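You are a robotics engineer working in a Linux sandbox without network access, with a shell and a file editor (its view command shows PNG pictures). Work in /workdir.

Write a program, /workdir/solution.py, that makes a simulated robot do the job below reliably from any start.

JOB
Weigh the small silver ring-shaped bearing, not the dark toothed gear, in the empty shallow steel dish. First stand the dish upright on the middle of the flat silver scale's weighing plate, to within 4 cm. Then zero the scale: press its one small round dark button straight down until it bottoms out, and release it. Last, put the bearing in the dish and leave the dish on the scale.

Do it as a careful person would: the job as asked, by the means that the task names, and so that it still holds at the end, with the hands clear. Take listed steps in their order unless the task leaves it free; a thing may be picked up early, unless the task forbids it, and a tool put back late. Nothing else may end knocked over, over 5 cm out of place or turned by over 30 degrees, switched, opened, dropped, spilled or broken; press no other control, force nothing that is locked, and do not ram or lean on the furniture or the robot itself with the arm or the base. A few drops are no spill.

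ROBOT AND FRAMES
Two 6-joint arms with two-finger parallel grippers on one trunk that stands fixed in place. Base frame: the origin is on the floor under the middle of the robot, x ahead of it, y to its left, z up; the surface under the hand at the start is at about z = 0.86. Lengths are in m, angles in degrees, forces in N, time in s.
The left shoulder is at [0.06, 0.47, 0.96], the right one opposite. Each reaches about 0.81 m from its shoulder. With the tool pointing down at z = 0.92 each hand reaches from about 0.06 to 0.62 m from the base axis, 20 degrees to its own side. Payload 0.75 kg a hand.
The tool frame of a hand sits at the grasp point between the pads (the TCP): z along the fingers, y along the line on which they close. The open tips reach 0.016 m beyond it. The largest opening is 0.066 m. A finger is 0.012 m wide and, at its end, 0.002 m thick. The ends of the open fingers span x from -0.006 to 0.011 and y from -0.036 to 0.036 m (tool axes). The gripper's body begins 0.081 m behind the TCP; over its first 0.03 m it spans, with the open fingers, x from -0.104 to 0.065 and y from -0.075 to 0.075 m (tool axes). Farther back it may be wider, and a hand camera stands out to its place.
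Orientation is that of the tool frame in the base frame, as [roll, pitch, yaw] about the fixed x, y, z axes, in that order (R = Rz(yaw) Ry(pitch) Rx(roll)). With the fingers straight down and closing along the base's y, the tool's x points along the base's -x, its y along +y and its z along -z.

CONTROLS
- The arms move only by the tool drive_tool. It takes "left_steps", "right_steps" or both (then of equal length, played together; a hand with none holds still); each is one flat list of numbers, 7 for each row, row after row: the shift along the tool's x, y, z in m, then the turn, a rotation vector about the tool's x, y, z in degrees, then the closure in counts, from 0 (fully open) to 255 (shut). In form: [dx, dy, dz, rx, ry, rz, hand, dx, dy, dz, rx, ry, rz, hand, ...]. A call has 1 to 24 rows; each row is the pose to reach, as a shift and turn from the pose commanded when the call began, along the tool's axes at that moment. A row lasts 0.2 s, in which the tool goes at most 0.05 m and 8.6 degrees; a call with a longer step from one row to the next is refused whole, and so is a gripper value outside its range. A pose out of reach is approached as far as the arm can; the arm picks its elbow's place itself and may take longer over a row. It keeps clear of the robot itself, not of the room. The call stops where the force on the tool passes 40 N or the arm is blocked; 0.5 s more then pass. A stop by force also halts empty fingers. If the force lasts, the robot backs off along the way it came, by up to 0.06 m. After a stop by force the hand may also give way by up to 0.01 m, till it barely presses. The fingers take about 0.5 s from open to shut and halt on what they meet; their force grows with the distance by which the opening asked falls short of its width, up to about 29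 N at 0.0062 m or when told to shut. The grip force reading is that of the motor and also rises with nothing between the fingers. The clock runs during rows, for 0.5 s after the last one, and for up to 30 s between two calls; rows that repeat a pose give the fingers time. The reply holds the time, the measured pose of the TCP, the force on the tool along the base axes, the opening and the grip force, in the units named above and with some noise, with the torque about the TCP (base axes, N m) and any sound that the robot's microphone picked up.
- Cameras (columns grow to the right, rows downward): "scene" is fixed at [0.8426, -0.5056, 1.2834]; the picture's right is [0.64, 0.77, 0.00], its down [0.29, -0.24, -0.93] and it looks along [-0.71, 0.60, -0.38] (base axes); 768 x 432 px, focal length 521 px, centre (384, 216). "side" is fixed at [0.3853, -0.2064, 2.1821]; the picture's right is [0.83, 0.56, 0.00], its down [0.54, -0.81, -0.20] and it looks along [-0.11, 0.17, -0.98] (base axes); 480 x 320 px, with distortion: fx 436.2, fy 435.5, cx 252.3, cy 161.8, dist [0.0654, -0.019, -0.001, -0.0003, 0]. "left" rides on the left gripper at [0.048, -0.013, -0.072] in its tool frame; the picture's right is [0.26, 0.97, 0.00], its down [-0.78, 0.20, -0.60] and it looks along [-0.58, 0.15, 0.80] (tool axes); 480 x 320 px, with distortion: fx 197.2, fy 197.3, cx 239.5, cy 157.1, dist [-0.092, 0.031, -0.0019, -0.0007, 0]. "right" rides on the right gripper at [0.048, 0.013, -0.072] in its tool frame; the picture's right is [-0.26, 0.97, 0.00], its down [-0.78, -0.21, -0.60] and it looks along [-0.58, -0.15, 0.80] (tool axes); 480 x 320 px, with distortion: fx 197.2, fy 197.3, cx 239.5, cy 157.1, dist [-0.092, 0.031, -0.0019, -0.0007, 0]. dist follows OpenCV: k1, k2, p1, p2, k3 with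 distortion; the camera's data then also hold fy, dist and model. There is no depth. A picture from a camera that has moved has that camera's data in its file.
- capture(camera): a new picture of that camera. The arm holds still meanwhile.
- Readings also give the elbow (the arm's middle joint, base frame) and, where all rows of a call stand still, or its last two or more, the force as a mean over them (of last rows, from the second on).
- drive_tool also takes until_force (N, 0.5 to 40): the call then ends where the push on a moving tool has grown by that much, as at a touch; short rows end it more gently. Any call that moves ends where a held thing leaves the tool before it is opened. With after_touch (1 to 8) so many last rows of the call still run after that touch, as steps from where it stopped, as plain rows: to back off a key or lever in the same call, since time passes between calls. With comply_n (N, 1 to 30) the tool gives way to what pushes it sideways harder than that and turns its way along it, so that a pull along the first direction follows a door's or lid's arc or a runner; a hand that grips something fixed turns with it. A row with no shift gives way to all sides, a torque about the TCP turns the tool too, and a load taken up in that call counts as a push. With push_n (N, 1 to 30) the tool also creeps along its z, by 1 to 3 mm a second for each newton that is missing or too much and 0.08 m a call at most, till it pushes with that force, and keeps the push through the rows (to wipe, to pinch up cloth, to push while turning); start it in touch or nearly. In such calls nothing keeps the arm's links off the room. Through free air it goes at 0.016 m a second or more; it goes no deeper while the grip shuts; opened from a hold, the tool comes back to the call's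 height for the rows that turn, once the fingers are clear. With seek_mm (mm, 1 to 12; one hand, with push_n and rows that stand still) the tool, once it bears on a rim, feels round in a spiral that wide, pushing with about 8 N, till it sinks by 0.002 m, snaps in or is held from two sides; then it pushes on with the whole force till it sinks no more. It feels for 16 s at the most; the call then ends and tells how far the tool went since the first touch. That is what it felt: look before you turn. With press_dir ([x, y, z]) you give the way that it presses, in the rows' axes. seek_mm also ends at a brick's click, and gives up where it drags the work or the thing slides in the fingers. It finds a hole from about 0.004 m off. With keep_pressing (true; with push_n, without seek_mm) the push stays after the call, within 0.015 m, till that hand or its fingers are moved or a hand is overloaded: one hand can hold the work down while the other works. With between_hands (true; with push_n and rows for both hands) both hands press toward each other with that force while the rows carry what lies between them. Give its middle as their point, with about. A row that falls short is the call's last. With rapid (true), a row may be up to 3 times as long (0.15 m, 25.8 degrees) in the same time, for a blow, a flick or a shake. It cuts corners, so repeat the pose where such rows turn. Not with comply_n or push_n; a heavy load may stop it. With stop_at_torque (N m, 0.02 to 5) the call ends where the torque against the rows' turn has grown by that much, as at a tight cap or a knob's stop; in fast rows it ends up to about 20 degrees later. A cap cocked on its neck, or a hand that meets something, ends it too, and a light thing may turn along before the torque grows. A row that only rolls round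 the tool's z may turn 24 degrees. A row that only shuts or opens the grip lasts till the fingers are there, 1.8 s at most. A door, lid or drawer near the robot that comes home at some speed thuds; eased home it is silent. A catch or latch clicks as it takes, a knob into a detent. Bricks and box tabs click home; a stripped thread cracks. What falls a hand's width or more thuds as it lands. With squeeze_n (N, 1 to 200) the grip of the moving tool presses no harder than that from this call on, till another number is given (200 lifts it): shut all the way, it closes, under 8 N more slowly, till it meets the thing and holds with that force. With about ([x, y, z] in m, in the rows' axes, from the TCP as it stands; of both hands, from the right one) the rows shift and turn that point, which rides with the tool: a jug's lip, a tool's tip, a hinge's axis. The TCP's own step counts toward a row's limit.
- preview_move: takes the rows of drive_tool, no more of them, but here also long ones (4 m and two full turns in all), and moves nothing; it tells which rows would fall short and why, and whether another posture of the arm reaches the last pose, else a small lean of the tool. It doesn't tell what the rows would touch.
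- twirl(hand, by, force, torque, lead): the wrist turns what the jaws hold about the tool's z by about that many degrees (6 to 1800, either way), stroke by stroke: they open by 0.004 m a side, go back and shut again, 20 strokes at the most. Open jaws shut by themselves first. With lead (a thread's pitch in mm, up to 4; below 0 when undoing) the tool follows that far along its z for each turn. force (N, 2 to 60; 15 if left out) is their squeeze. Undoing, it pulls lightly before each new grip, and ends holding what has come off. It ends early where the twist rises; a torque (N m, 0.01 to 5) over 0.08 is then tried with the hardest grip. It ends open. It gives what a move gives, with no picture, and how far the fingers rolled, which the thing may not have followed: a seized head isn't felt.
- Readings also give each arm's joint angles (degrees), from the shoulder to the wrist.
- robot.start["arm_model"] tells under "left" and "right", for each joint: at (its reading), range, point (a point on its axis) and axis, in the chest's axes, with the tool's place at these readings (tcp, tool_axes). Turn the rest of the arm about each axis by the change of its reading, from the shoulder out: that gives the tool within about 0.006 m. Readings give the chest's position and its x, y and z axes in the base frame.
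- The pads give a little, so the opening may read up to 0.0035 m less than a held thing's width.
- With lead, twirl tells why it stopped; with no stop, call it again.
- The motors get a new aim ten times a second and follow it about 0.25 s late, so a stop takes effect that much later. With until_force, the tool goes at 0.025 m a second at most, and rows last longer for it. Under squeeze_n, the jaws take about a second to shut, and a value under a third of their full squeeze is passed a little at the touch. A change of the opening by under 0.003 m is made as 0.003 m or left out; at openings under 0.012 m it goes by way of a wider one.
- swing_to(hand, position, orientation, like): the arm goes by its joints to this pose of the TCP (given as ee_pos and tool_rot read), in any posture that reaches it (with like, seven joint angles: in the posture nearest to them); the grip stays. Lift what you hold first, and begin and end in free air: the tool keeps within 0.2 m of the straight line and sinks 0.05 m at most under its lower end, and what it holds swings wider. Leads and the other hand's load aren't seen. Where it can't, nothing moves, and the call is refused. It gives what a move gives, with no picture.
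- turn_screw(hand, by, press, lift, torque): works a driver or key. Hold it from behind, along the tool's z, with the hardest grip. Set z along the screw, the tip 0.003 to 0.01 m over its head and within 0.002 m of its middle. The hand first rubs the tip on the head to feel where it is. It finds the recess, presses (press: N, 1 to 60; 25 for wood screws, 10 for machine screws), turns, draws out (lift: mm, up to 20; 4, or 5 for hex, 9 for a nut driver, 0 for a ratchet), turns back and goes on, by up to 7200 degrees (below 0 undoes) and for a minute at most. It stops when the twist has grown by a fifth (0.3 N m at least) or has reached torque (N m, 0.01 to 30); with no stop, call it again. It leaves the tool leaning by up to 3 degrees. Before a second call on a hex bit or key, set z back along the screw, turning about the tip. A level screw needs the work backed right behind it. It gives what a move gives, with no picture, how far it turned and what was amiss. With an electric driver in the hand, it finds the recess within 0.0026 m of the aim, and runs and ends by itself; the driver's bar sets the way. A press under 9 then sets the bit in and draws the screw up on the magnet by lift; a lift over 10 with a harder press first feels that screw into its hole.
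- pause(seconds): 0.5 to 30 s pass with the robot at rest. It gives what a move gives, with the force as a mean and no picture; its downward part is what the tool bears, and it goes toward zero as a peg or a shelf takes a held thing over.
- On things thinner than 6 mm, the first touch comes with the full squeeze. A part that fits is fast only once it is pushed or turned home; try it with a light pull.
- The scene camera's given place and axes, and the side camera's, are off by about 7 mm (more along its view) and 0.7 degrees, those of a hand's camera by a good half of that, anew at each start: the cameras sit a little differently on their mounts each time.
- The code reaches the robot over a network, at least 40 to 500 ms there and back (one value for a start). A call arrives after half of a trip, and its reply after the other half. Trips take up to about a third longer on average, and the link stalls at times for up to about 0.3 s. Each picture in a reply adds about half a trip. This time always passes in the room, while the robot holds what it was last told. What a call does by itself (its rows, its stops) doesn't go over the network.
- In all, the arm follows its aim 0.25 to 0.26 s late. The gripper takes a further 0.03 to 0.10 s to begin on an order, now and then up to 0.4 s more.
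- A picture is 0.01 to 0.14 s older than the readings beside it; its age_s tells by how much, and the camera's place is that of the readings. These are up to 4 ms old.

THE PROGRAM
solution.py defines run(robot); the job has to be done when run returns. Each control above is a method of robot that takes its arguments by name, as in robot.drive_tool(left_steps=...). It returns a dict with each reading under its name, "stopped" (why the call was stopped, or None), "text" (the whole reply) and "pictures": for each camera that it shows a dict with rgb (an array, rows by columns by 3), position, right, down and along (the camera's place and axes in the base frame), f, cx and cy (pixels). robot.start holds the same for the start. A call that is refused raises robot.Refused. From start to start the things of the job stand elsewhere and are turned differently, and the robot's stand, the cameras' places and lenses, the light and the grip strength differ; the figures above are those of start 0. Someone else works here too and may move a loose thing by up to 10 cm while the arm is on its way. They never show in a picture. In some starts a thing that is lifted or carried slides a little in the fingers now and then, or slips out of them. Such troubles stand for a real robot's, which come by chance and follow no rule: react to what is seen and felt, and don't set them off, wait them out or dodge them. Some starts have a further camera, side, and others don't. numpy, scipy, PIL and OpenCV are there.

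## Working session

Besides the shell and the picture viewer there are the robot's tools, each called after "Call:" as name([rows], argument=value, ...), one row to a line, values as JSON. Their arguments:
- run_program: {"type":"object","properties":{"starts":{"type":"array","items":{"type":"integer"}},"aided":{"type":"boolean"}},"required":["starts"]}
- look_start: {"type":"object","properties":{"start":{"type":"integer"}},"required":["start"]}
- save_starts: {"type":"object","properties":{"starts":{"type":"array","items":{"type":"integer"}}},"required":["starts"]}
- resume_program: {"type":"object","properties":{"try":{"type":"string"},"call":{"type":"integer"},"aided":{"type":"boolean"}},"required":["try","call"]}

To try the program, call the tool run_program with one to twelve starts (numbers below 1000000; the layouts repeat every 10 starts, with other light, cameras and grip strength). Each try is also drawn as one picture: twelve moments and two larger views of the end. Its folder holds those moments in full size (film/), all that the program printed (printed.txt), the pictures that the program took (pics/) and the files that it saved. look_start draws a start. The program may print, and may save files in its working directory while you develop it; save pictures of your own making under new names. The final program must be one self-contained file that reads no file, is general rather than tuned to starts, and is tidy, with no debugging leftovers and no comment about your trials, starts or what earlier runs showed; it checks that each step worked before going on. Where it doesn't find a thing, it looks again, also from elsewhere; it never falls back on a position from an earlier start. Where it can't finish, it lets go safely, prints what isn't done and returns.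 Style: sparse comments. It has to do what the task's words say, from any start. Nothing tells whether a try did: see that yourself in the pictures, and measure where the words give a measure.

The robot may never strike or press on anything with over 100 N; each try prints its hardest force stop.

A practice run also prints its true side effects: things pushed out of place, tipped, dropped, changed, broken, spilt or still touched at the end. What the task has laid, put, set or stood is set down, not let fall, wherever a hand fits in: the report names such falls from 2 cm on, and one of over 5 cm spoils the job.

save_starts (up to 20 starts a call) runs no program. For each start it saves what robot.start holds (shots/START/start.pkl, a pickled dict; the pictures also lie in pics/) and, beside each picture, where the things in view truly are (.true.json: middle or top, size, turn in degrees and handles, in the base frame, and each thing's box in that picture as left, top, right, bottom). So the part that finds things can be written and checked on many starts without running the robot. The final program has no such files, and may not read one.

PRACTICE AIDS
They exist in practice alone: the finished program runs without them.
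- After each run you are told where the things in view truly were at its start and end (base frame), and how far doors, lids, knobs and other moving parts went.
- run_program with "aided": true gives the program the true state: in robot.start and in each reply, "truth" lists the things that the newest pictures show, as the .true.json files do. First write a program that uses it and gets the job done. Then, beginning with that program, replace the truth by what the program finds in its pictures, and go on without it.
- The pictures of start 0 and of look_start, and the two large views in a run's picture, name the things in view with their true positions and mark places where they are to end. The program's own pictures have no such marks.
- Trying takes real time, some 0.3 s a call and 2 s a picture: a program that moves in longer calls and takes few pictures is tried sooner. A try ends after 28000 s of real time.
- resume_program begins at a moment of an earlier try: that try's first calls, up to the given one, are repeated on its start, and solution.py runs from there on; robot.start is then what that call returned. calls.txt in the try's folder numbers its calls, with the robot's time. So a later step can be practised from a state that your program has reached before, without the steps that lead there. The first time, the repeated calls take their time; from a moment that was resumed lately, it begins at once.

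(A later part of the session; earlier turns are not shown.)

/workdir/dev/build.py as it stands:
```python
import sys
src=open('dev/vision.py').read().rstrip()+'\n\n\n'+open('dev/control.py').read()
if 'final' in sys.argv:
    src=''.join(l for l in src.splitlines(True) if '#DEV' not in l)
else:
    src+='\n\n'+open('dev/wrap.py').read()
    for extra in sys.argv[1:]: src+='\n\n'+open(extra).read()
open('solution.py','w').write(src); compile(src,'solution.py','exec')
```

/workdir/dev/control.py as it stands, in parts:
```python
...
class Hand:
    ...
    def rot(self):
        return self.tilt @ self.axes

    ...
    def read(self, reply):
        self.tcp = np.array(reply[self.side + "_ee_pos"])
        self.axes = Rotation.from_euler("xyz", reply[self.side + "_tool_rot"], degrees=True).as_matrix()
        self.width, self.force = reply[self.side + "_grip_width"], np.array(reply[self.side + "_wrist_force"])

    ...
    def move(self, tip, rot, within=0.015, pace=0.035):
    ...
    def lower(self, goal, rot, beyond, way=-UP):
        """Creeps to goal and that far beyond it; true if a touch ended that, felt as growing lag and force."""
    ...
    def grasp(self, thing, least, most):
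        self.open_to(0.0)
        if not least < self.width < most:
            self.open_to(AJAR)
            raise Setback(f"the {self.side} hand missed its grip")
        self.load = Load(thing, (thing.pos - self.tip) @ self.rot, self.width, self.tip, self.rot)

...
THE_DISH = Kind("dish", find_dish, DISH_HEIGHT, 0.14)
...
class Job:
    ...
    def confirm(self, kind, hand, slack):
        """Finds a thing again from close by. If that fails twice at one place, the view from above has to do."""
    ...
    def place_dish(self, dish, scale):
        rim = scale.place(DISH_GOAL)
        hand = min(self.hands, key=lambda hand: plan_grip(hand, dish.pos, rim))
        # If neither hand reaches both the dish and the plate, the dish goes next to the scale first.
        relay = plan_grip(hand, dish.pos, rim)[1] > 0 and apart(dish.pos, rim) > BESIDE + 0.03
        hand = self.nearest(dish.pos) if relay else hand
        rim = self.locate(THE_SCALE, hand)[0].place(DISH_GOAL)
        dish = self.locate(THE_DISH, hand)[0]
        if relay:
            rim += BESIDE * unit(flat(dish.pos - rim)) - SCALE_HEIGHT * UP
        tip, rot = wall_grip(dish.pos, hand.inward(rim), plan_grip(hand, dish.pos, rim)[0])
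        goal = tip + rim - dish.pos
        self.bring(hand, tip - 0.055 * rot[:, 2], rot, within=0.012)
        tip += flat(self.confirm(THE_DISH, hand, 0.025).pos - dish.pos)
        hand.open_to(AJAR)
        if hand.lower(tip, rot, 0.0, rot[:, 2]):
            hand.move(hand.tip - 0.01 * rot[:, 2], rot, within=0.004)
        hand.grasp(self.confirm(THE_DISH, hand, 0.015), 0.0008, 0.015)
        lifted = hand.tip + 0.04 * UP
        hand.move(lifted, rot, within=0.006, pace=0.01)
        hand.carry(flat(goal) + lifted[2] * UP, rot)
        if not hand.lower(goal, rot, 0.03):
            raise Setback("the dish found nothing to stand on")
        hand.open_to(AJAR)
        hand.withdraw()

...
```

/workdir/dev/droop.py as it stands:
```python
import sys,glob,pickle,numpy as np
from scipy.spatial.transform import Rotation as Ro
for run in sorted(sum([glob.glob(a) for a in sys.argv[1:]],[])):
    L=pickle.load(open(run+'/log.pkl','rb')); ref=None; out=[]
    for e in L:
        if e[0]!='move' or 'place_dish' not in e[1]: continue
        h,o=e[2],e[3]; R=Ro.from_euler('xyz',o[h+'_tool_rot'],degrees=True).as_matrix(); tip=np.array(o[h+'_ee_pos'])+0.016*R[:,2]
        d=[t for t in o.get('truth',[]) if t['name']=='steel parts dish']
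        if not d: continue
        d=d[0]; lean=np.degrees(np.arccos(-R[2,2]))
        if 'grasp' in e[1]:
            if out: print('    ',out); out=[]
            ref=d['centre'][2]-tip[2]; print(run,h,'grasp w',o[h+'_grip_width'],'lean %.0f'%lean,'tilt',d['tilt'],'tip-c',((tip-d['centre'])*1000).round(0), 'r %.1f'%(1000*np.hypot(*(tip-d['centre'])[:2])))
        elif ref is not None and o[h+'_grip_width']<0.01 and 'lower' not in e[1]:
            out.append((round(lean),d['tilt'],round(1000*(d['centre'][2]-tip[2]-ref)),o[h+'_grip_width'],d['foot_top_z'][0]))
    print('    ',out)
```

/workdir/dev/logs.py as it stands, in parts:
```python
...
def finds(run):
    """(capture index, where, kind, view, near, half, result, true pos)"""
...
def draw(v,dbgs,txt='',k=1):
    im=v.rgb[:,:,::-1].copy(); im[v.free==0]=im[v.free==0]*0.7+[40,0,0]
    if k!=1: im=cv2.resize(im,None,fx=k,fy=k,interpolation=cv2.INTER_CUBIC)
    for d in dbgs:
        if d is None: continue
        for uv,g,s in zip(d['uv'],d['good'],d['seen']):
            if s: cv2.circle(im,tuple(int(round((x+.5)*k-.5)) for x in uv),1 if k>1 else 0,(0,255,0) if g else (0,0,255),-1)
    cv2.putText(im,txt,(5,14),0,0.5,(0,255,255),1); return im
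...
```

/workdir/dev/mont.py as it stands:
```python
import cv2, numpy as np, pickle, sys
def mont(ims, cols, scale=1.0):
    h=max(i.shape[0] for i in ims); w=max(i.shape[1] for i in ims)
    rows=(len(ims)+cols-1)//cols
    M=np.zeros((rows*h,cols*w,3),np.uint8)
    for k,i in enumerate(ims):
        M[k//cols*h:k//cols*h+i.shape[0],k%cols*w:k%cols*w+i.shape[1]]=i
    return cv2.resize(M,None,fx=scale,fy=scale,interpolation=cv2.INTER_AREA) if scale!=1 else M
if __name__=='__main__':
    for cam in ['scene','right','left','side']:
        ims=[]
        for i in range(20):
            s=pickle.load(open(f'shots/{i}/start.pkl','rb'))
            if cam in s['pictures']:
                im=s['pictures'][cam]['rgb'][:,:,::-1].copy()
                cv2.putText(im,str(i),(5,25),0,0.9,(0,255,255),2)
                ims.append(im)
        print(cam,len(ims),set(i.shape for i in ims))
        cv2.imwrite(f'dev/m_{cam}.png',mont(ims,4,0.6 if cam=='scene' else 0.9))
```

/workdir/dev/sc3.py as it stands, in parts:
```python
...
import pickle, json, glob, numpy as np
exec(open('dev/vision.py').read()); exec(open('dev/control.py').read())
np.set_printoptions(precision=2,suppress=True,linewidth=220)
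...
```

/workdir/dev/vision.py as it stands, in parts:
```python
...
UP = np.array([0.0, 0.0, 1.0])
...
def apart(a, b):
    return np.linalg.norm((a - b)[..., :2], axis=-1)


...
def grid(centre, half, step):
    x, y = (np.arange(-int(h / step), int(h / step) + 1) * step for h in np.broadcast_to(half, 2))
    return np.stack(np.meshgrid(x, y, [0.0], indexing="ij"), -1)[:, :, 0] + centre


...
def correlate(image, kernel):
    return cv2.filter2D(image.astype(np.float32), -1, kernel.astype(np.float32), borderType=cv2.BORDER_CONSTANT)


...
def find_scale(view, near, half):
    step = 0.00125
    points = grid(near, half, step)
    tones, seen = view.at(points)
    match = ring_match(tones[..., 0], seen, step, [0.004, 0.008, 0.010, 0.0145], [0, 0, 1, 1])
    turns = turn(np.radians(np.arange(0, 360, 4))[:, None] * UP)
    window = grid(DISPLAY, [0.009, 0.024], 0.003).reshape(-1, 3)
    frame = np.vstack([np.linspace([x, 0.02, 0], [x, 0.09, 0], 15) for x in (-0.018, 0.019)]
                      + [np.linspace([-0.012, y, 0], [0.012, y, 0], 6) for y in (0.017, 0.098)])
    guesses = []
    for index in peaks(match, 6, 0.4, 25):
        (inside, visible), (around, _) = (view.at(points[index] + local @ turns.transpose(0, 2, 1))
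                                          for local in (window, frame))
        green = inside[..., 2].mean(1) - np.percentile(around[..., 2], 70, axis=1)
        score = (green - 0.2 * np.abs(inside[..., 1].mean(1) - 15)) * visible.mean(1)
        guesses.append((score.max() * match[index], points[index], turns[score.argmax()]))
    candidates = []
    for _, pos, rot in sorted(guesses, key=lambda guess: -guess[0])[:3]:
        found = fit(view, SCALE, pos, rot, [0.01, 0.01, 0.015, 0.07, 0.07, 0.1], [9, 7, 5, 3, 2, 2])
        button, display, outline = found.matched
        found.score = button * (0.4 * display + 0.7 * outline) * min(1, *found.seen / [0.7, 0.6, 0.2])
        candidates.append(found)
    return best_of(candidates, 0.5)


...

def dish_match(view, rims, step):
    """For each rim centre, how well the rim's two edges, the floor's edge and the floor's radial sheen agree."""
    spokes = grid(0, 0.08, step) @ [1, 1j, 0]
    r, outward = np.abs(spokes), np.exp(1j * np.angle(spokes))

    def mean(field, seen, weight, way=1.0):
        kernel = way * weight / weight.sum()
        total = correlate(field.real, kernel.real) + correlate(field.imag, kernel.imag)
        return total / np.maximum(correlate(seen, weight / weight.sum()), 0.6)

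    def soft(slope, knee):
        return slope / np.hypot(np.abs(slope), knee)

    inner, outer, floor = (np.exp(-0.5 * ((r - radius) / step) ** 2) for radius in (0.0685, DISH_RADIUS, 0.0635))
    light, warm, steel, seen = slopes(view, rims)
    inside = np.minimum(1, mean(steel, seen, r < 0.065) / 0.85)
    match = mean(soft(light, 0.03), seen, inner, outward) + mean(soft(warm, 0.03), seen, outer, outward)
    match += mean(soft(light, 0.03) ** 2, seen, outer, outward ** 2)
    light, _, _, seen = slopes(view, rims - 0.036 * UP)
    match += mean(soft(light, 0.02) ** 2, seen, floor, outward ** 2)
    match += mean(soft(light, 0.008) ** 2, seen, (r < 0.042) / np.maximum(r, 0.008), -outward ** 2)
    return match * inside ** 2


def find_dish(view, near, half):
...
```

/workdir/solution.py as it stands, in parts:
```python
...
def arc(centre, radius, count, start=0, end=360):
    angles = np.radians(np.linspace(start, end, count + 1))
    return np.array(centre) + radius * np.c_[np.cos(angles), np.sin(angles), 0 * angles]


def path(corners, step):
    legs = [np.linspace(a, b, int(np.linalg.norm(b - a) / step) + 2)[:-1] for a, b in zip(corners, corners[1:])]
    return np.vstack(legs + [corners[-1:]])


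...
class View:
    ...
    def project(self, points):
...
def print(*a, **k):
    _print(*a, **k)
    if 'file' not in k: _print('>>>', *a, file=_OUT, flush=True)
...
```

```bash
cd /workdir && cp dev/solution_017.py solution.py; cat > dev/t5.py <<'E'
import sys,glob; sys.path.insert(0,'dev')
from logs import *
def inviews():
    out=[]
    for run in sorted(glob.glob('runs/020*')):
        L=pickle.load(open(run+'/log.pkl','rb')); tags=[]; w=None
        for e in L:
            if e[0]=='move': w=e[3][e[2]+'_grip_width']
            if e[0]=='cap': tags.append(w)
        for n,where,kind,v,near,half,r,t in finds(run):
            if kind=='dish' and 'confirm' in where and tags[n]<0.05: out.append((f'{run[14:]}:{n}',v,near,half,r,t))
    return out
if __name__=='__main__':
    ims=[]
    for id_,v,near,half,r,t in inviews():
        im=draw(v,[],id_+(' %.2f'%r['score'] if r else ''))
        cv2.polylines(im,[v.project(arc(near,0.074,60)).astype(np.int32)],True,(0,0,255),1)
        ims.append(cv2.resize(im,(360,240),interpolation=cv2.INTER_AREA)); print(id_,None if t is None else ((near-t)*1000).round(),r and r['score'])
    cv2.imwrite('dev/v.png',mont(ims,4))
E
python dev/t5.py; grep -h -B3 -A1 '>>>' runs/020_start1005/out.txt runs/020_start1017/out.txt | cut -c1-150
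```

```text
1000:5 [0. 2. 4.] None
1000:11 [-1.  2.  4.] None
1002:5 [-1.  2.  8.] None
1002:11 [1. 2. 7.] None
1003:5 [-5.  4.  0.] None
1003:11 [-5.  4.  0.] None
1004:6 [  7. -13.  -8.] None
1004:12 [  4. -13.  -4.] None
1005:12 [  1.   2. -13.] None
1005:19 [  1.   2. -13.] None
1008:5 [-1.  1.  4.] None
1008:11 [-1.  1.  4.] None
1009:5 [-5.  9.  0.] 1.229550461769104
1011:5 [-4. -3.  8.] None
1011:11 [-2. -1.  8.] None
1017:5 [-27.  82.   0.] None
1017:12 [-3. -2.  1.] None
1017:18 [-3. -2.  1.] None
566:5 [-7. -1.  1.] None
566:11 [-7. -1.  1.] None
place_dish/bring/travel/move/drive           l t29.8 cmd [ 2.1 13.6 45.6] p [0.3099 0.2489 0.9507] f [-1.2 -1.9  7. ] w 0.0659  
place_dish/confirm/look                      CAPTURE 4 left
    find dish None
>>> Setback: the dish was not seen where it was expected.
locate/look_from/bring/park/travel/move/drive l t31.7 cmd [ -2.2 -18.  -30.8] p [0.3128 0.2452 0.9827] f [-8.9  8.4 -4.9] w 0.0659  
--
place_dish/lower/drive                       l t63.4 cmd [0.4 1.9 2.5] p [0.3708 0.1593 0.8918] f [0.4 0.8 4.7] w 0.0461  
place_dish/confirm/look                      CAPTURE 12 left
    find dish None
>>> Setback: the dish was not seen where it was expected.
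let_go/let_go/withdraw/move/drive            l t65.2 cmd [ -3.1   1.9 -59.9] p [0.3564 0.1785 0.9318] f [ 4.1 -5.3 -7.6] w 0.0461  
--
place_dish/confirm/look                      CAPTURE 19 left
    find dish None
place_dish/_stop/open_to/drive               l t99.2 cmd [0. 0. 0.] p [0.37   0.1604 0.8899] f [-1.7  2.5  4.8] w 0.0461  
>>> Giving up: probe over.
let_go/let_go/withdraw/move/drive            l t100.9 cmd [ -3.1   1.8 -59.9] p [0.3563 0.1791 0.9323] f [ 5.2 -6.5 -5.1] w 0.0461  
let_go/let_go/withdraw/open_to/drive         l t102.5 cmd [0. 0. 0.] p [0.3567 0.1796 0.9326] f [ 4.7 -5.6 -5.5] w 0.0659  
park/travel/move/drive                       l t103.9 cmd [ -2.9 -22.7 -48.5] p [0.3603 0.1771 0.9967] f [-10.1  11.4  -4.2] w 0.0659  
park/travel/move/drive                       l t105.8 cmd [  3.8 172.6 -98.9] p [0.2657 0.3159 1.0915] f [ 9.2 -8.6  4.6] w 0.0659  
>>> Not done: stand the dish on the scale, zero the scale, put the bearing in the dish.
--
place_dish/lower/drive                       l t42.2 cmd [-1.4  0.4  2.5] p [0.2907 0.249  0.8953] f [-1.   1.2  5. ] w 0.0461  
place_dish/confirm/look                      CAPTURE 5 left
    find dish None
>>> Setback: the dish was not seen where it was expected.
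let_go/let_go/withdraw/move/drive            l t44.3 cmd [ -0.6   1.4 -60. ] p [0.278  0.2723 0.9387] f [ 0.4 -2.4 -9.8] w 0.0461  
--
place_dish/lower/drive                       r t78.8 cmd [-0.1  0.1  2.5] p [0.305  0.0508 0.902 ] f [-10.4 -21.2  -2. ] w 0.0461  
place_dish/confirm/look                      CAPTURE 12 right
    find dish None
>>> Setback: the dish was not seen where it was expected.
let_go/let_go/withdraw/move/drive            r t80.7 cmd [  0.8   0.2 -60. ] p [0.2947 0.0358 0.9373] f [ 7.9 17.9 -2.3] w 0.0461  
--
place_dish/confirm/look                      CAPTURE 18 right
    find dish None
place_dish/_stop/open_to/drive               r t114.3 cmd [0. 0. 0.] p [0.3051 0.0493 0.8939] f [-1.2  0.2  4.1] w 0.0461  
>>> Giving up: probe over.
let_go/let_go/withdraw/move/drive            r t115.9 cmd [  0.4  -0.  -60. ] p [0.2928 0.0309 0.9307] f [ 9.2 21.  -1.4] w 0.0461  
let_go/let_go/withdraw/open_to/drive         r t117.5 cmd [0. 0. 0.] p [0.2923 0.031  0.9311] f [ 7.7 16.4 -1.9] w 0.0661  
park/travel/move/drive                       r t118.8 cmd [ -0.5  21.6 -49.9] p [0.2913 0.0304 1.0022] f [-10.6 -21.8  -6.9] w 0.0661  
park/travel/move/drive                       r t121.8 cmd [-202.5 -248.3 -171.4] p [ 0.2675 -0.3159  1.0906] f [10.2  8.4  5.6] w 0.0661  
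>>> Not done: stand the dish on the scale, zero the scale, put the bearing in the dish.
```

View /workdir/dev/v.png

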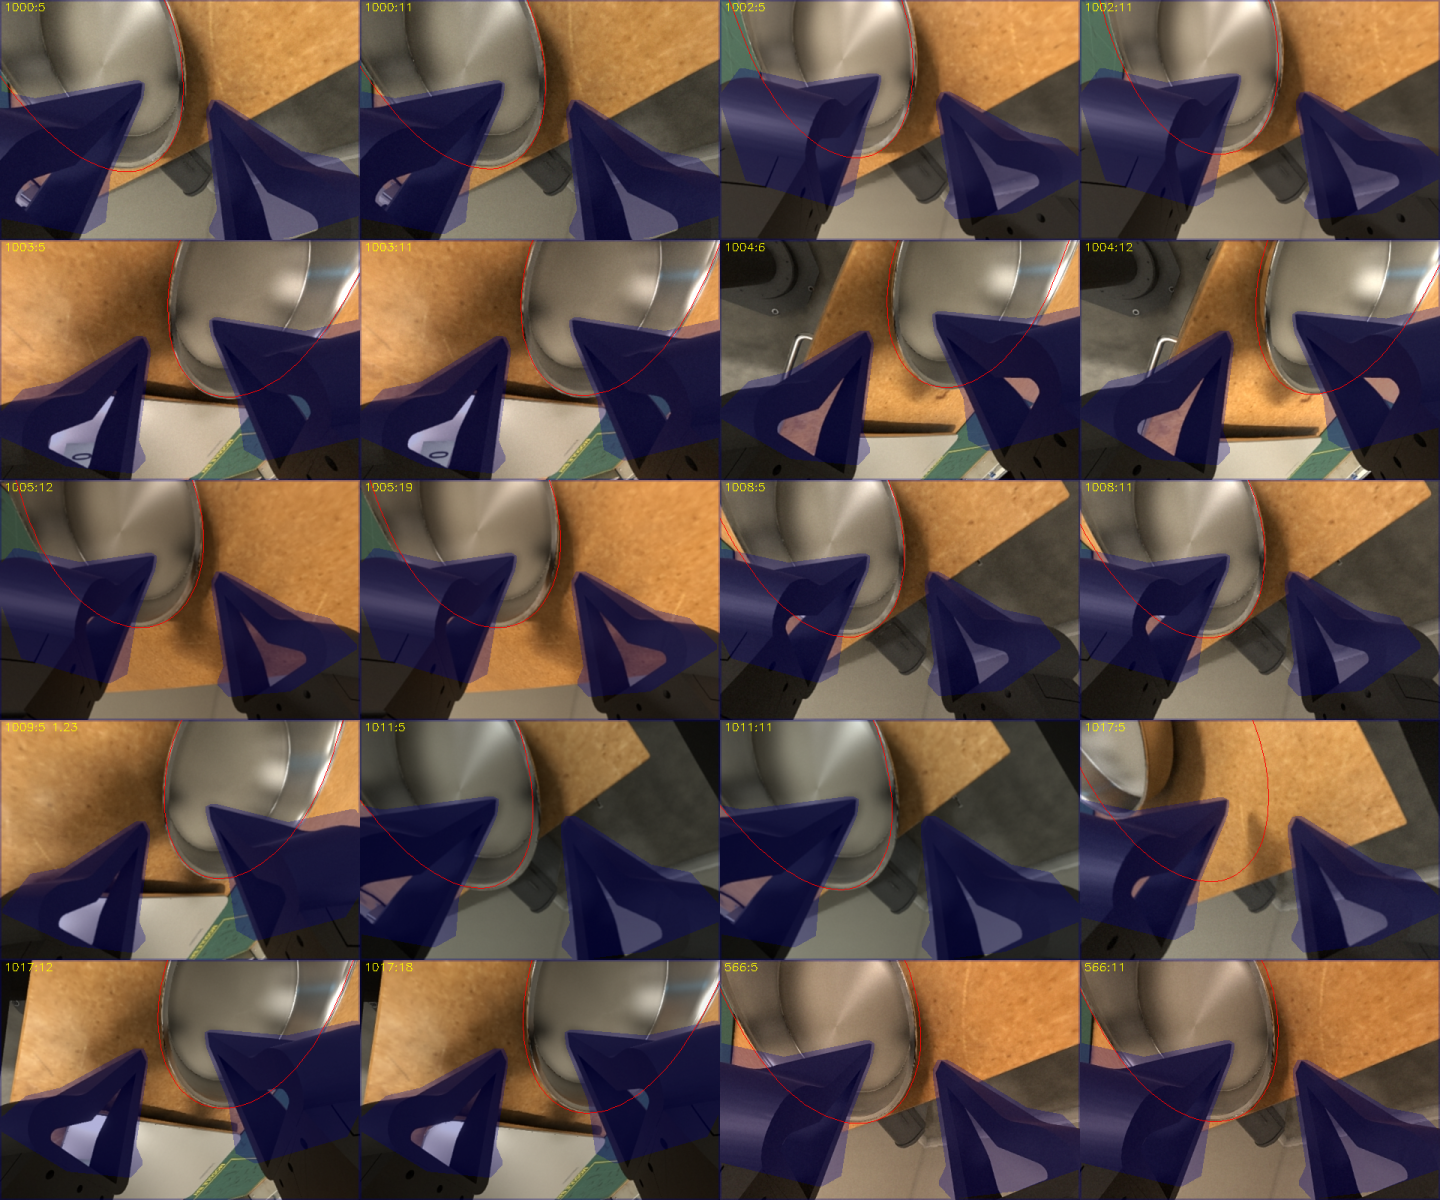

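```bash
cd /workdir && python - <<'E'
s=open('dev/vision.py').read()
s=s.replace('''def dish_match(view, rims, step):''','''def dish_match(view, rims, step, least_seen):''')
s=s.replace('np.maximum(correlate(seen, weight / weight.sum()), 0.6)','np.maximum(correlate(seen, weight / weight.sum()), least_seen)')
old='''    candidates = []
    for level in rise * np.arange(-levels, levels + 1):
        rims = grid(near + level * UP, np.add(half, 0.08), step)
        match = dish_match(view, rims, step) * np.all'''
new='''    least_seen = 0.35 if np.max(half) < 0.05 else 0.6
    candidates = []
    for level in rise * np.arange(-levels, levels + 1):
        rims = grid(near + level * UP, np.add(half, 0.08), step)
        match = dish_match(view, rims, step, least_seen) * np.all'''
assert old in s; s=s.replace(old,new)
open('dev/vision.py','w').write(s)
E
cat > dev/t6.py <<'E'
import sys,glob; sys.path.insert(0,'dev')
from t5 import *
import vision as V
from multiprocessing import Pool
cv2.setNumThreads(1)
ob=V.best_of; dm=V.dish_match
def raw(v,near,half,least):
    V.best_of=lambda c,l=0:ob(c,-9); V.dish_match=lambda a,b,c,d:dm(a,b,c,least)
    return V.find_dish(v,near,half)
S=[('in',)+x for x in inviews() if x[0]!='1017:5']
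for run in sorted(glob.glob('runs/007*')):
    for n,where,kind,v,near,half,r,t in finds(run):
        if kind=='dish' and 'confirm' in where and r: S.append((where[:3],f'{run[14:]}:{n}',v,near,half,r,t))
def one(a):
    i,least=a; tag,id_,v,near,half,r,t=S[i]
    f=raw(v,near,half,least); slack=half-0.015; wrong=[]
    for d in (0.05,0.08):
        for ang in np.radians(np.arange(0,360,60)):
            p=near+d*np.array([np.cos(ang),np.sin(ang),0]); g=raw(v,p,half,least)
            wrong.append(g.score if apart(g.pos,p)<slack else 0)
    return tag,f.score,1000*apart(f.pos,near),max(wrong)
with Pool(2) as P:
    for least in (0.6,0.45,0.35):
        R=P.map(one,[(i,least) for i in range(len(S))])
        for tag in('in','pla','put'):
            a=np.array([r[1:] for r in R if r[0]==tag]); print(least,tag,len(a),'score',np.percentile(a[:,0],[0,10,50]).round(2),'shift',np.percentile(a[:,1],[50,90,100]).round(),'wrong',np.percentile(a[:,2],[50,90,100]).round(2))
E
python dev/t6.py; python - <<'E'
import pickle,numpy as np
last=None
for e in pickle.load(open('/workdir/runs/020_start1017/log.pkl','rb'))[:60]:
    if e[0]=='move' and 'place_dish' in e[1]:
        d=[t for t in e[3].get('truth',[]) if t['name']=='steel parts dish']
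        print(e[1][11:30],e[3]['left_ee_pos'],d and d[0]['centre'])
E
```

```text
0.6 in 19 score [0.29 0.36 0.67] shift [2. 5. 5.] wrong [0.   0.11 0.52]
0.6 pla 10 score [1.8  1.9  2.14] shift [4. 8. 8.] wrong [0. 0. 0.]
0.6 put 10 score [1.8  1.82 2.03] shift [ 3.  8. 10.] wrong [0.   0.14 0.22]
0.45 in 19 score [0.71 0.87 1.44] shift [2. 5. 5.] wrong [0.   0.37 0.48]
0.45 pla 10 score [2.17 2.28 2.52] shift [3. 7. 8.] wrong [0.   0.24 0.27]
0.45 put 10 score [2.32 2.32 2.51] shift [3. 8. 9.] wrong [0.21 0.34 0.37]
0.35 in 19 score [1.45 1.51 1.81] shift [2. 4. 5.] wrong [0.   0.37 0.48]
0.35 pla 10 score [2.18 2.28 2.54] shift [ 3.  7. 10.] wrong [0.21 0.75 0.79]
0.35 put 10 score [2.6  2.63 2.69] shift [3. 8. 8.] wrong [0.15 0.36 0.52]
locate/look_from/br [0.2815, -0.039, 1.0652] [0.331, 0.186, 0.881]
locate/look_from/br [0.3298, 0.182, 1.0487] [0.331, 0.186, 0.881]
bring/travel/move/d [0.2877, 0.2692, 0.9887] [0.331, 0.186, 0.881]
bring/travel/move/d [0.2876, 0.2665, 0.9546] [0.331, 0.186, 0.881]
open_to/drive [0.2877, 0.2664, 0.9538] [0.331, 0.186, 0.881]
lower/drive [0.2842, 0.2653, 0.9443] [0.343, 0.135, 0.881]
lower/drive [0.2843, 0.2627, 0.9375] [0.351, 0.105, 0.881]
lower/drive [0.286, 0.2595, 0.9298] [0.351, 0.105, 0.881]
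lower/drive [0.287, 0.2579, 0.9223] [0.351, 0.105, 0.881]
lower/drive [0.2886, 0.2557, 0.9154] [0.351, 0.105, 0.881]
lower/drive [0.291, 0.2523, 0.9078] [0.351, 0.105, 0.881]
lower/drive [0.2913, 0.2495, 0.9006] [0.351, 0.105, 0.881]
lower/drive [0.29, 0.2482, 0.8986] [0.351, 0.105, 0.881]
lower/drive [0.2907, 0.249, 0.8953] [0.351, 0.105, 0.881]
locate/look_from/br [0.2639, 0.3153, 1.0908] [0.351, 0.105, 0.881]
locate/look_from/br [0.263, 0.3159, 1.0907] [0.351, 0.105, 0.881]
```

```bash
cd /workdir && sed -i 's/for least in (0.6,0.45,0.35)/for least in (0.3,)/' dev/t6.py && python dev/t6.py && python - <<'E'
s=open('dev/control.py').read()
old='''        if hand.lower(tip, rot, 0.0, rot[:, 2]):
            hand.move(hand.tip - 0.01 * rot[:, 2], rot, within=0.004)
        hand.grasp(self.confirm(THE_DISH, hand, 0.015), 0.0008, 0.015)
'''
new='''        for distance in (0.032, 0.0):
            if hand.lower(tip - distance * rot[:, 2], rot, 0.0, rot[:, 2]):
                hand.move(hand.tip - 0.01 * rot[:, 2], rot, within=0.004)
            dish = self.confirm(THE_DISH, hand, 0.015)
        hand.grasp(dish, 0.0008, 0.015)
'''
assert old in s; open('dev/control.py','w').write(s.replace(old,new))
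s=open('dev/vision.py').read()
open('dev/vision.py','w').write(s.replace('least_seen = 0.35 if','least_seen = 0.3 if'))
E
python dev/build.py
```

```text
0.3 in 19 score [1.54 1.65 1.85] shift [2. 4. 5.] wrong [0.   0.5  0.57]
0.3 pla 10 score [2.18 2.28 2.54] shift [ 3.  7. 10.] wrong [0.29 0.8  0.84]
0.3 put 10 score [2.6  2.63 2.7 ] shift [3. 8. 8.] wrong [0.   0.48 0.52]
```

Call:
run_program(starts=[1017,566,1011,1004,1005,1003], aided=true)

```text
start 1017: the program ran to its end; ended at 146 s after 109 calls; force stops 0; side effects: none; picture: runs/021_start1017/film.png
truly, at the start (base frame, m): steel parts dish middle [0.331, 0.186, 0.881], turned 6.0 degrees; parts scale pan top [0.388, -0.1, 0.878], turned -90.0 degrees; parts scale tare button middle [0.284, -0.155, 0.879], slid to -0.0 (shut 0.0, open 0.002); flanged bearing middle [0.362, -0.31, 0.864], turned 87.0 degrees; parts scale middle [0.37, -0.1, 0.869], turned -90.0 degrees; spur gear middle [0.44, -0.28, 0.866], turned -90.0 degrees; gear drawer middle [0.455, -0.06, 0.71], slid to 0.0 (shut 0.0, open 0.4); cap screw middle [0.537, -0.388, 0.864], turned -152.0 degrees; cap screw middle [0.564, -0.365, 0.864], turned -97.0 degrees
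truly, at the end (base frame, m): steel parts dish middle [0.401, -0.102, 0.899], turned 8.0 degrees; parts scale pan top [0.388, -0.1, 0.878], turned -90.0 degrees; parts scale tare button middle [0.284, -0.155, 0.879], slid to -0.0 (shut 0.0, open 0.002); flanged bearing middle [0.396, -0.103, 0.896], turned 86.0 degrees; spur gear middle [0.44, -0.28, 0.866], turned -90.0 degrees; parts scale middle [0.37, -0.1, 0.869], turned -90.0 degrees; cap screw middle [0.537, -0.388, 0.864], turned -152.0 degrees; cap screw middle [0.564, -0.365, 0.864], turned -97.0 degrees; cap screw middle [0.57, -0.437, 0.864], turned -42.0 degrees
truly, parts that move: parts scale tare button slides from 0 (shut) to 2 (open) mm: -0 at the start, -0 to 2 on the way, -0 at the end; gear drawer slides from 0 (shut) to 400 (open) mm: 0 at the start, 0 to 0 on the way, 0 at the end; wheel drawer slides from 0 (shut) to 400 (open) mm: 0 at the start, 0 to 0 on the way, 0 at the end
Done: the bearing lies in the dish on the zeroed scale.

start 566: the program ran to its end; ended at 143 s after 111 calls; force stops 0; side effects: none; picture: runs/021_start566/film.png
truly, at the start (base frame, m): steel parts dish middle [0.409, 0.25, 0.881], turned -85.0 degrees; parts scale pan top [0.388, -0.05, 0.878], turned -90.0 degrees; parts scale tare button middle [0.284, -0.105, 0.879], slid to -0.0 (shut 0.0, open 0.002); flanged bearing middle [0.25, -0.309, 0.864], turned -38.0 degrees; parts scale middle [0.37, -0.05, 0.869], turned -90.0 degrees; spur gear middle [0.44, -0.23, 0.866], turned -90.0 degrees; gear drawer middle [0.455, -0.01, 0.71], slid to 0.0 (shut 0.0, open 0.4); cap screw middle [0.537, -0.338, 0.864], turned -152.0 degrees; cap screw middle [0.564, -0.315, 0.864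], turned -97.0 degrees; rubber test mat middle [0.655, -0.053, 0.861], turned -90.0 degrees
truly, at the end (base frame, m): steel parts dish middle [0.394, -0.056, 0.899], turned -93.0 degrees; parts scale pan top [0.388, -0.05, 0.878], turned -90.0 degrees; parts scale tare button middle [0.284, -0.105, 0.879], slid to -0.0 (shut 0.0, open 0.002); flanged bearing middle [0.393, -0.057, 0.896], turned -37.0 degrees; spur gear middle [0.44, -0.23, 0.866], turned -90.0 degrees; cap screw middle [0.537, -0.338, 0.864], turned -152.0 degrees; parts scale middle [0.37, -0.05, 0.869], turned -90.0 degrees; cap screw middle [0.564, -0.315, 0.864], turned -97.0 degrees; cap screw middle [0.57, -0.387, 0.864], turned -42.0 degrees
truly, parts that move: parts scale tare button slides from 0 (shut) to 2 (open) mm: -0 at the start, -0 to 2 on the way, -0 at the end; gear drawer slides from 0 (shut) to 400 (open) mm: 0 at the start, 0 to 0 on the way, 0 at the end; wheel drawer slides from 0 (shut) to 400 (open) mm: 0 at the start, 0 to 0 on the way, 0 at the end
Done: the bearing lies in the dish on the zeroed scale.

start 1011: the program ran to its end; ended at 143 s after 110 calls; force stops 0; side effects: none; picture: runs/021_start1011/film.png
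truly, at the start (base frame, m): steel parts dish middle [0.326, 0.229, 0.881], turned -70.0 degrees; parts scale pan top [0.388, -0.1, 0.878], turned -90.0 degrees; parts scale tare button middle [0.284, -0.155, 0.879], slid to -0.0 (shut 0.0, open 0.002); flanged bearing middle [0.267, -0.356, 0.864], turned 180.0 degrees; parts scale middle [0.37, -0.1, 0.869], turned -90.0 degrees; spur gear middle [0.44, -0.28, 0.866], turned -90.0 degrees; cap screw middle [0.537, -0.388, 0.864], turned -152.0 degrees; cap screw middle [0.564, -0.365, 0.864], turned -97.0 degrees; gear drawer middle [0.455, -0.06, 0.71], slid to 0.0 (shut 0.0, open 0.4); cap screw middle [0.57, -0.437, 0.864], turned -42.0 degrees; rubber test mat middle [0.655, -0.103, 0.861], turned -90.0 degrees
truly, at the end (base frame, m): steel parts dish middle [0.397, -0.1, 0.899], turned -72.0 degrees; parts scale pan top [0.388, -0.1, 0.878], turned -90.0 degrees; parts scale tare button middle [0.284, -0.155, 0.879], slid to -0.0 (shut 0.0, open 0.002); flanged bearing middle [0.393, -0.098, 0.896], turned 179.0 degrees; spur gear middle [0.44, -0.28, 0.866], turned -90.0 degrees; parts scale middle [0.37, -0.1, 0.869], turned -90.0 degrees; cap screw middle [0.537, -0.388, 0.864], turned -152.0 degrees; cap screw middle [0.564, -0.365, 0.864], turned -97.0 degrees; cap screw middle [0.57, -0.437, 0.864], turned -42.0 degrees
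truly, parts that move: parts scale tare button slides from 0 (shut) to 2 (open) mm: -0 at the start, -0 to 2 on the way, -0 at the end; gear drawer slides from 0 (shut) to 400 (open) mm: 0 at the start, 0 to 0 on the way, 0 at the end; wheel drawer slides from 0 (shut) to 400 (open) mm: 0 at the start, 0 to 0 on the way, 0 at the end
Done: the bearing lies in the dish on the zeroed scale.

start 1004: the program ran to its end; ended at 181 s after 138 calls; force stops 0; side effects: none; picture: runs/021_start1004/film.png
truly, at the start (base frame, m): steel parts dish middle [0.356, 0.148, 0.881], turned -140.0 degrees; parts scale pan top [0.438, -0.1, 0.878], turned -90.0 degrees; parts scale tare button middle [0.334, -0.155, 0.879], slid to -0.0 (shut 0.0, open 0.002); flanged bearing middle [0.3, -0.287, 0.864], turned 57.0 degrees; parts scale middle [0.42, -0.1, 0.869], turned -90.0 degrees; spur gear middle [0.49, -0.28, 0.866], turned -90.0 degrees; cap screw middle [0.587, -0.388, 0.864], turned -152.0 degrees; cap screw middle [0.614, -0.365, 0.864], turned -97.0 degrees; gear drawer middle [0.505, -0.06, 0.71], slid to 0.0 (shut 0.0, open 0.4)
truly, at the end (base frame, m): steel parts dish middle [0.441, -0.103, 0.899], turned -143.0 degrees; parts scale pan top [0.438, -0.1, 0.878], turned -90.0 degrees; parts scale tare button middle [0.334, -0.155, 0.879], slid to -0.0 (shut 0.0, open 0.002); flanged bearing middle [0.441, -0.101, 0.896], turned 57.0 degrees; spur gear middle [0.49, -0.28, 0.866], turned -90.0 degrees; parts scale middle [0.42, -0.1, 0.869], turned -90.0 degrees; cap screw middle [0.587, -0.388, 0.864], turned -152.0 degrees; cap screw middle [0.614, -0.365, 0.864], turned -97.0 degrees; cap screw middle [0.62, -0.437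, 0.864], turned -42.0 degrees
truly, parts that move: parts scale tare button slides from 0 (shut) to 2 (open) mm: -0 at the start, -0 to 2 on the way, -0 at the end; gear drawer slides from 0 (shut) to 400 (open) mm: 0 at the start, 0 to 0 on the way, 0 at the end; wheel drawer slides from 0 (shut) to 400 (open) mm: 0 at the start, 0 to 0 on the way, 0 at the end
Setback: the dish was not seen where it was expected.
Done: the bearing lies in the dish on the zeroed scale.

start 1005: the program ran to its end; ended at 134 s after 105 calls; force stops 0; side effects: none; picture: runs/021_start1005/film.png
truly, at the start (base frame, m): steel parts dish middle [0.345, 0.16, 0.881], turned -44.0 degrees; parts scale pan top [0.388, -0.1, 0.878], turned -90.0 degrees; parts scale tare button middle [0.284, -0.155, 0.879], slid to -0.0 (shut 0.0, open 0.002); flanged bearing middle [0.312, -0.294, 0.864], turned -40.0 degrees; parts scale middle [0.37, -0.1, 0.869], turned -90.0 degrees; spur gear middle [0.44, -0.28, 0.866], turned -90.0 degrees; cap screw middle [0.537, -0.388, 0.864], turned -152.0 degrees; cap screw middle [0.564, -0.365, 0.864], turned -97.0 degrees; gear drawer middle [0.455, -0.06, 0.71], slid to 0.0 (shut 0.0, open 0.4); rubber test mat middle [0.655, -0.103, 0.861], turned -90.0 degrees; cap screw middle [0.57, -0.437, 0.864], turned -42.0 degrees
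truly, at the end (base frame, m): steel parts dish middle [0.395, -0.1, 0.899], turned -47.0 degrees; parts scale pan top [0.388, -0.1, 0.878], turned -90.0 degrees; parts scale tare button middle [0.284, -0.155, 0.879], slid to -0.0 (shut 0.0, open 0.002); flanged bearing middle [0.396, -0.101, 0.896], turned -38.0 degrees; spur gear middle [0.44, -0.28, 0.866], turned -90.0 degrees; parts scale middle [0.37, -0.1, 0.869], turned -90.0 degrees; cap screw middle [0.537, -0.388, 0.864], turned -152.0 degrees; cap screw middle [0.564, -0.365, 0.864], turned -97.0 degrees; cap screw middle [0.57, -0.437, 0.864], turned -42.0 degrees
truly, parts that move: parts scale tare button slides from 0 (shut) to 2 (open) mm: -0 at the start, -0 to 2 on the way, -0 at the end; gear drawer slides from 0 (shut) to 400 (open) mm: 0 at the start, 0 to 0 on the way, 0 at the end
Done: the bearing lies in the dish on the zeroed scale.

start 1003: the program ran to its end; ended at 165 s after 110 calls; force stops 0; side effects: none; picture: runs/021_start1003/film.png
truly, at the start (base frame, m): steel parts dish middle [0.417, 0.089, 0.881], turned -8.0 degrees; parts scale pan top [0.438, -0.1, 0.878], turned -90.0 degrees; parts scale tare button middle [0.334, -0.155, 0.879], slid to -0.0 (shut 0.0, open 0.002); flanged bearing middle [0.361, -0.277, 0.864], turned 32.0 degrees; parts scale middle [0.42, -0.1, 0.869], turned -90.0 degrees; spur gear middle [0.49, -0.28, 0.866], turned -90.0 degrees; cap screw middle [0.587, -0.388, 0.864], turned -152.0 degrees; cap screw middle [0.614, -0.365, 0.864], turned -97.0 degrees
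truly, at the end (base frame, m): steel parts dish middle [0.448, -0.1, 0.899], turned -11.0 degrees; parts scale pan top [0.438, -0.1, 0.878], turned -90.0 degrees; parts scale tare button middle [0.334, -0.155, 0.879], slid to -0.0 (shut 0.0, open 0.002); flanged bearing middle [0.442, -0.102, 0.896], turned 22.0 degrees; spur gear middle [0.49, -0.28, 0.866], turned -90.0 degrees; parts scale middle [0.42, -0.1, 0.869], turned -90.0 degrees; cap screw middle [0.587, -0.388, 0.864], turned -152.0 degrees; cap screw middle [0.614, -0.365, 0.864], turned -97.0 degrees; cap screw middle [0.62, -0.437, 0.864], turned -42.0 degrees
truly, parts that move: parts scale tare button slides from 0 (shut) to 2 (open) mm: -0 at the start, -0 to 2 on the way, -0 at the end; gear drawer slides from 0 (shut) to 400 (open) mm: 0 at the start, 0 to 0 on the way, 0 at the end; wheel drawer slides from 0 (shut) to 400 (open) mm: 0 at the start, 0 to 0 on the way, 0 at the end
Done: the bearing lies in the dish on the zeroed scale.
```

```bash
cd /workdir && cp dev/solution_017.py solution.py; for r in runs/021*; do echo $r; grep -A1 'place_dish/confirm' $r/out.txt | grep find | cut -c1-90; done; grep -n -B22 -A12 '>>> Setback' runs/021_start1004/out.txt | cut -c1-170; python dev/droop.py 'runs/021*' | cut -c1-200; python dev/summ.py 'runs/021*' | cut -c1-260
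```

```text
runs/021_start1003
    find dish 2.53 [0.4125 0.0915 0.902 ] err [-4.5  2.5  0. ]
    find dish 2.15 [0.4125 0.0915 0.902 ] err [-4.5  2.5  0. ]
    find dish 1.66 [0.4125 0.0915 0.902 ] err [-4.5  2.5  0. ]
runs/021_start1004
    find dish 2.31 [0.363  0.135  0.8938] err [  7.  -13.   -8.2]
    find dish 1.74 [0.3645 0.135  0.8938] err [  8.5 -13.   -8.2]
    find dish None
    find dish 2.32 [0.36   0.135  0.8978] err [  4.  -13.   -4.2]
    find dish 1.70 [0.3615 0.135  0.8978] err [  5.5 -13.   -4.2]
    find dish 1.63 [0.3615 0.1365 0.8978] err [  5.5 -11.5  -4.2]
runs/021_start1005
    find dish 2.68 [0.345  0.1635 0.8931] err [ 0.   3.5 -8.9]
    find dish 2.62 [0.345  0.1635 0.8931] err [ 0.   3.5 -8.9]
    find dish 2.79 [0.342  0.1605 0.8971] err [-3.   0.5 -4.9]
    find dish 2.42 [0.342  0.159  0.8971] err [-3.  -1.  -4.9]
runs/021_start1011
    find dish 2.14 [0.3225 0.2265 0.91  ] err [-3.5 -2.5  8. ]
    find dish 2.22 [0.3195 0.228  0.914 ] err [-6.5 -1.  12. ]
    find dish 1.48 [0.321  0.2295 0.91  ] err [-5.   0.5  8. ]
runs/021_start1017
    find dish 2.87 [0.324 0.186 0.902] err [-7.  0.  0.]
    find dish 2.80 [0.324 0.186 0.902] err [-7.  0.  0.]
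    find dish 2.52 [0.3255 0.186  0.902 ] err [-5.5  0.   0. ]
runs/021_start566
    find dish 2.76 [0.402  0.249  0.9027] err [-7.  -1.   0.7]
    find dish 2.48 [0.402  0.249  0.9027] err [-7.  -1.   0.7]
    find dish 2.22 [0.402  0.2475 0.9027] err [-7.  -2.5  0.7]
27-    find scale 1.09 [ 0.3305 -0.1566  0.8752] [1.   0.98 0.99] [1.   1.   0.79] [ 0.1  0.1 -3.9] err [-3.5 -1.6 -2.8]
28-place_dish/locate/look_from/bring/travel/move/drive r t27.4 cmd [ 44.  177.9  53.3] p [0.318  0.0594 1.037 ] f [-2.6 -6.1  1.4] w 0.066  
29-place_dish/locate/look_from/look             CAPTURE 3 right
30-    find dish 2.55 [0.3585 0.1395 0.8978] err [ 2.5 -8.5 -4.2]
31-place_dish/bring/travel/move/drive           r t30.4 cmd [ 39.6 -31.3  84.7] p [0.297  0.0752 0.9423] f [ -7.6 -20.6  -3.2] w 0.066  
32-place_dish/confirm/look                      CAPTURE 4 right
33-    find dish 2.31 [0.363  0.135  0.8938] err [  7.  -13.   -8.2]
34-place_dish/open_to/drive                     r t32.5 cmd [0. 0. 0.] p [0.297  0.0755 0.9424] f [ -4.1 -11.   -0.6] w 0.046  
35-place_dish/lower/drive                       r t33.5 cmd [-4.3 -1.4  7.8] p [0.2987 0.0769 0.9399] f [0.3 4.9 7.1] w 0.046  
36-place_dish/lower/drive                       r t34.6 cmd [-4.3 -2.2  7.8] p [0.3026 0.0744 0.9318] f [0.1 3.5 5.8] w 0.046  
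37-place_dish/lower/drive                       r t35.7 cmd [-1.  -0.7  6.2] p [0.3043 0.0741 0.9257] f [1.3 4.4 6.5] w 0.046  
38-place_dish/lower/drive                       r t36.7 cmd [0.2 0.2 2.5] p [0.3047 0.075  0.9209] f [-0.1  1.7  5.2] w 0.046  
39-place_dish/confirm/look                      CAPTURE 5 right
40-    find dish 1.74 [0.3645 0.135  0.8938] err [  8.5 -13.   -8.2]
41-place_dish/lower/drive                       r t38.0 cmd [-0.5  1.7  8. ] p [0.3055 0.0756 0.9109] f [ -9.6 -20.6  -0.8] w 0.046  
42-place_dish/lower/drive                       r t39.0 cmd [-0.1  3.2  7.9] p [0.3103 0.0797 0.9046] f [ -9.  -20.9   0.1] w 0.046  
43-place_dish/lower/drive                       r t40.0 cmd [-0.   0.8  8. ] p [0.3133 0.0824 0.8968] f [ -8.2 -20.6   0.4] w 0.046  
44-place_dish/lower/drive                       r t41.2 cmd [0.4 0.2 2.5] p [0.3141 0.0849 0.8947] f [ -9.5 -20.5   0. ] w 0.046  
45-place_dish/lower/drive                       r t42.2 cmd [-0.6 -0.7  2.5] p [0.3149 0.086  0.8952] f [-2.9 -9.4  2.5] w 0.046  
46-place_dish/lower/drive                       r t43.3 cmd [-0.8 -1.8  2.5] p [0.3154 0.0867 0.8943] f [1.6 5.2 6. ] w 0.046  
47-place_dish/confirm/look                      CAPTURE 6 right
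48-    find dish None
49:>>> Setback: the dish was not seen where it was expected.
50-let_go/let_go/withdraw/move/drive            r t45.2 cmd [  3.5  -1.4 -59.9] p [0.3014 0.0698 0.9246] f [ 9.8 23.4 -1.2] w 0.046  
51-let_go/let_go/withdraw/open_to/drive         r t46.8 cmd [0. 0. 0.] p [0.3006 0.0692 0.9244] f [ 6.3 13.4 -3.7] w 0.066  
52-locate/look_from/bring/travel/move/drive     r t48.1 cmd [  1.8  23.3 -55.3] p [0.2991 0.0678 0.9801] f [ 2.4  5.1 -6.8] w 0.066  
53-locate/look_from/bring/travel/move/drive     r t50.3 cmd [-145.3  -39.3 -156.2] p [ 0.355  -0.1148  1.0861] f [-1.9 -1.  -9.1] w 0.066  
54-locate/look_from/look                        CAPTURE 7 right
55-    find scale 1.10 [ 0.3305 -0.1576  0.8757] [1. 1. 1.] [1.  1.  0.9] [-0.2  0.  -3.7] err [-3.5 -2.6 -2.3]
56-     count_digits 1
57-locate/look_from/bring/park/travel/move/drive r t52.7 cmd [  78.6 -208.6  -25.8] p [ 0.2652 -0.3213  1.1091] f [10.5  8.2  6.9] w 0.066  
58-locate/look_from/bring/travel/move/drive     l t55.0 cmd [-103.1 -179.    40. ] p [0.3658 0.1413 1.0532] f [-13.3  15.4 -10.1] w 0.066  
59-locate/look_from/look                        CAPTURE 8 left
60-    find dish 3.49 [0.3495 0.132  0.902 ] err [ -6.5 -16.    0. ]
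61-place_dish/locate/look_from/bring/park/travel/move/drive l t58.3 cmd [102.7 179.1 -41.2] p [0.2644 0.317  1.0929] f [ 9.8 -9.7  4.2] w 0.066  
runs/021_start1003 right grasp w 0.0038 lean 23 tilt 2 tip-c [-48. -42.  -0.] r 64.2
     [(20, 2, -5, 0.0038, 0.869), (21, 2, -4, 0.0038, 0.88), (23, 2, -2, 0.0038, 0.901), (23, 2, -2, 0.0038, 0.906), (23, 2, -3, 0.0038, 0.901), (23, 2, -2, 0.0038, 0.899)]
runs/021_start1004 right grasp w 0.0023 lean 23 tilt 5 tip-c [-41. -53.  -5.] r 67.1
     [(20, 2, -3, 0.0023, 0.876), (21, 3, -4, 0.0023, 0.887), (22, 3, -4, 0.0023, 0.886), (22, 4, -4, 0.0023, 0.894), (22, 4, -5, 0.0023, 0.898), (22, 3, -5, 0.0023, 0.895), (23, 3, -6, 0.0023, 0.897)
runs/021_start1005 left grasp w 0.0024 lean 20 tilt 3 tip-c [-28.  59.  -7.] r 65.1
     [(18, 0, -3, 0.0024, 0.882), (20, 2, 0, 0.0024, 0.898), (22, 4, 1, 0.0024, 0.909), (20, 2, -2, 0.0024, 0.897), (20, 1, -2, 0.0024, 0.897), (20, 1, -8, 0.0022, 0.891)]
runs/021_start1011 left grasp w 0.0024 lean 20 tilt 0 tip-c [-33.  55.   1.] r 64.0
     [(18, 4, -5, 0.0024, 0.873), (20, 2, -2, 0.0024, 0.894), (21, 2, 1, 0.0024, 0.906), (20, 2, 0, 0.0024, 0.899), (20, 2, 1, 0.0024, 0.897), (20, 1, 1, 0.0024, 0.899), (20, 2, 2, 0.0024, 0.899)]
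runs/021_start1017 left grasp w 0.0023 lean 21 tilt 2 tip-c [-37.  56.  -0.] r 67.0
     [(18, 2, -3, 0.0023, 0.879), (20, 1, -1, 0.0023, 0.899), (21, 2, 0, 0.0023, 0.908), (21, 1, -1, 0.0023, 0.899), (20, 1, -2, 0.0023, 0.897), (20, 1, -2, 0.0023, 0.897), (20, 1, -3, 0.0023, 0.896)]
runs/021_start566 left grasp w 0.0024 lean 21 tilt 3 tip-c [-32.  59.  -1.] r 66.8
     [(18, 1, -4, 0.0024, 0.88), (21, 2, 0, 0.0024, 0.898), (22, 4, 0, 0.0024, 0.908), (21, 3, -1, 0.0024, 0.898), (21, 2, -1, 0.0025, 0.896), (21, 2, -2, 0.0025, 0.896), (21, 2, -1, 0.0025, 0.898)]
021_start1003 foot (0.899, 0.906) tilt (2, 2) bz (0.937, 0.95) rel [(0.875, 3), (0.891, 4)] F [10.5, 12.7, 19.6, 13.4] free 31 w [0.0038, 0.0281] (0.002, True)
       {'s': 0.88, 'd': 1.7, 'dc': 1.66, 'sc': 0.82, 'b': 0.7, 'bc': 0.87} none {} []
021_start1004 foot (0.893, 0.898) tilt (3, 4) bz (0.938, 0.947) rel [(0.875, 3), (0.892, 2)] F [7.1, 14.4, 17.4, 17.0] free 34 w [0.0023, 0.0283] (0.002, True)
       {'s': 0.9, 'd': 1.83, 'dc': 1.63, 'sc': 0.8, 'b': 0.74, 'bc': 0.85} none {'dc': 1} []
021_start1005 foot (0.891, 0.909) tilt (1, 4) bz (0.937, 0.946) rel [(0.876, 2), (0.892, 1)] F [13.1, 15.1, 20.2, 10.2] free 25 w [0.0024, 0.0281] (0.002, True)
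       {'s': 0.89, 'd': 1.82, 'dc': 2.42, 'sc': 0.82, 'b': 0.75, 'bc': 0.87} none {} []
021_start1011 foot (0.897, 0.906) tilt (1, 2) bz (0.936, 0.944) rel [(0.875, 2), (0.892, 4)] F [14.8, 11.2, 23.5, 15.3] free 29 w [0.0024, 0.0288] (0.002, True)
       {'s': 0.88, 'd': 1.77, 'dc': 1.48, 'sc': 0.75, 'b': 0.71, 'bc': 0.83} none {} []
021_start1017 foot (0.896, 0.908) tilt (1, 2) bz (0.937, 0.95) rel [(0.877, 1), (0.892, 3)] F [7.7, 13.9, 15.7, 16.7] free 24 w [0.0023, 0.0284] (0.002, True)
       {'s': 0.87, 'd': 1.71, 'dc': 2.52, 'sc': 0.85, 'b': 0.71, 'bc': 0.74} none {} []
021_start566 foot (0.896, 0.908) tilt (2, 4) bz (0.934, 0.944) rel [(0.875, 3), (0.892, 5)] F [12.2, 13.7, 23.9, 13.8] free 23 w [0.0024, 0.0283] (0.002, True)
       {'s': 0.88, 'd': 1.86, 'dc': 2.22, 'sc': 0.8, 'b': 0.75, 'bc': 0.85} none {} []
```

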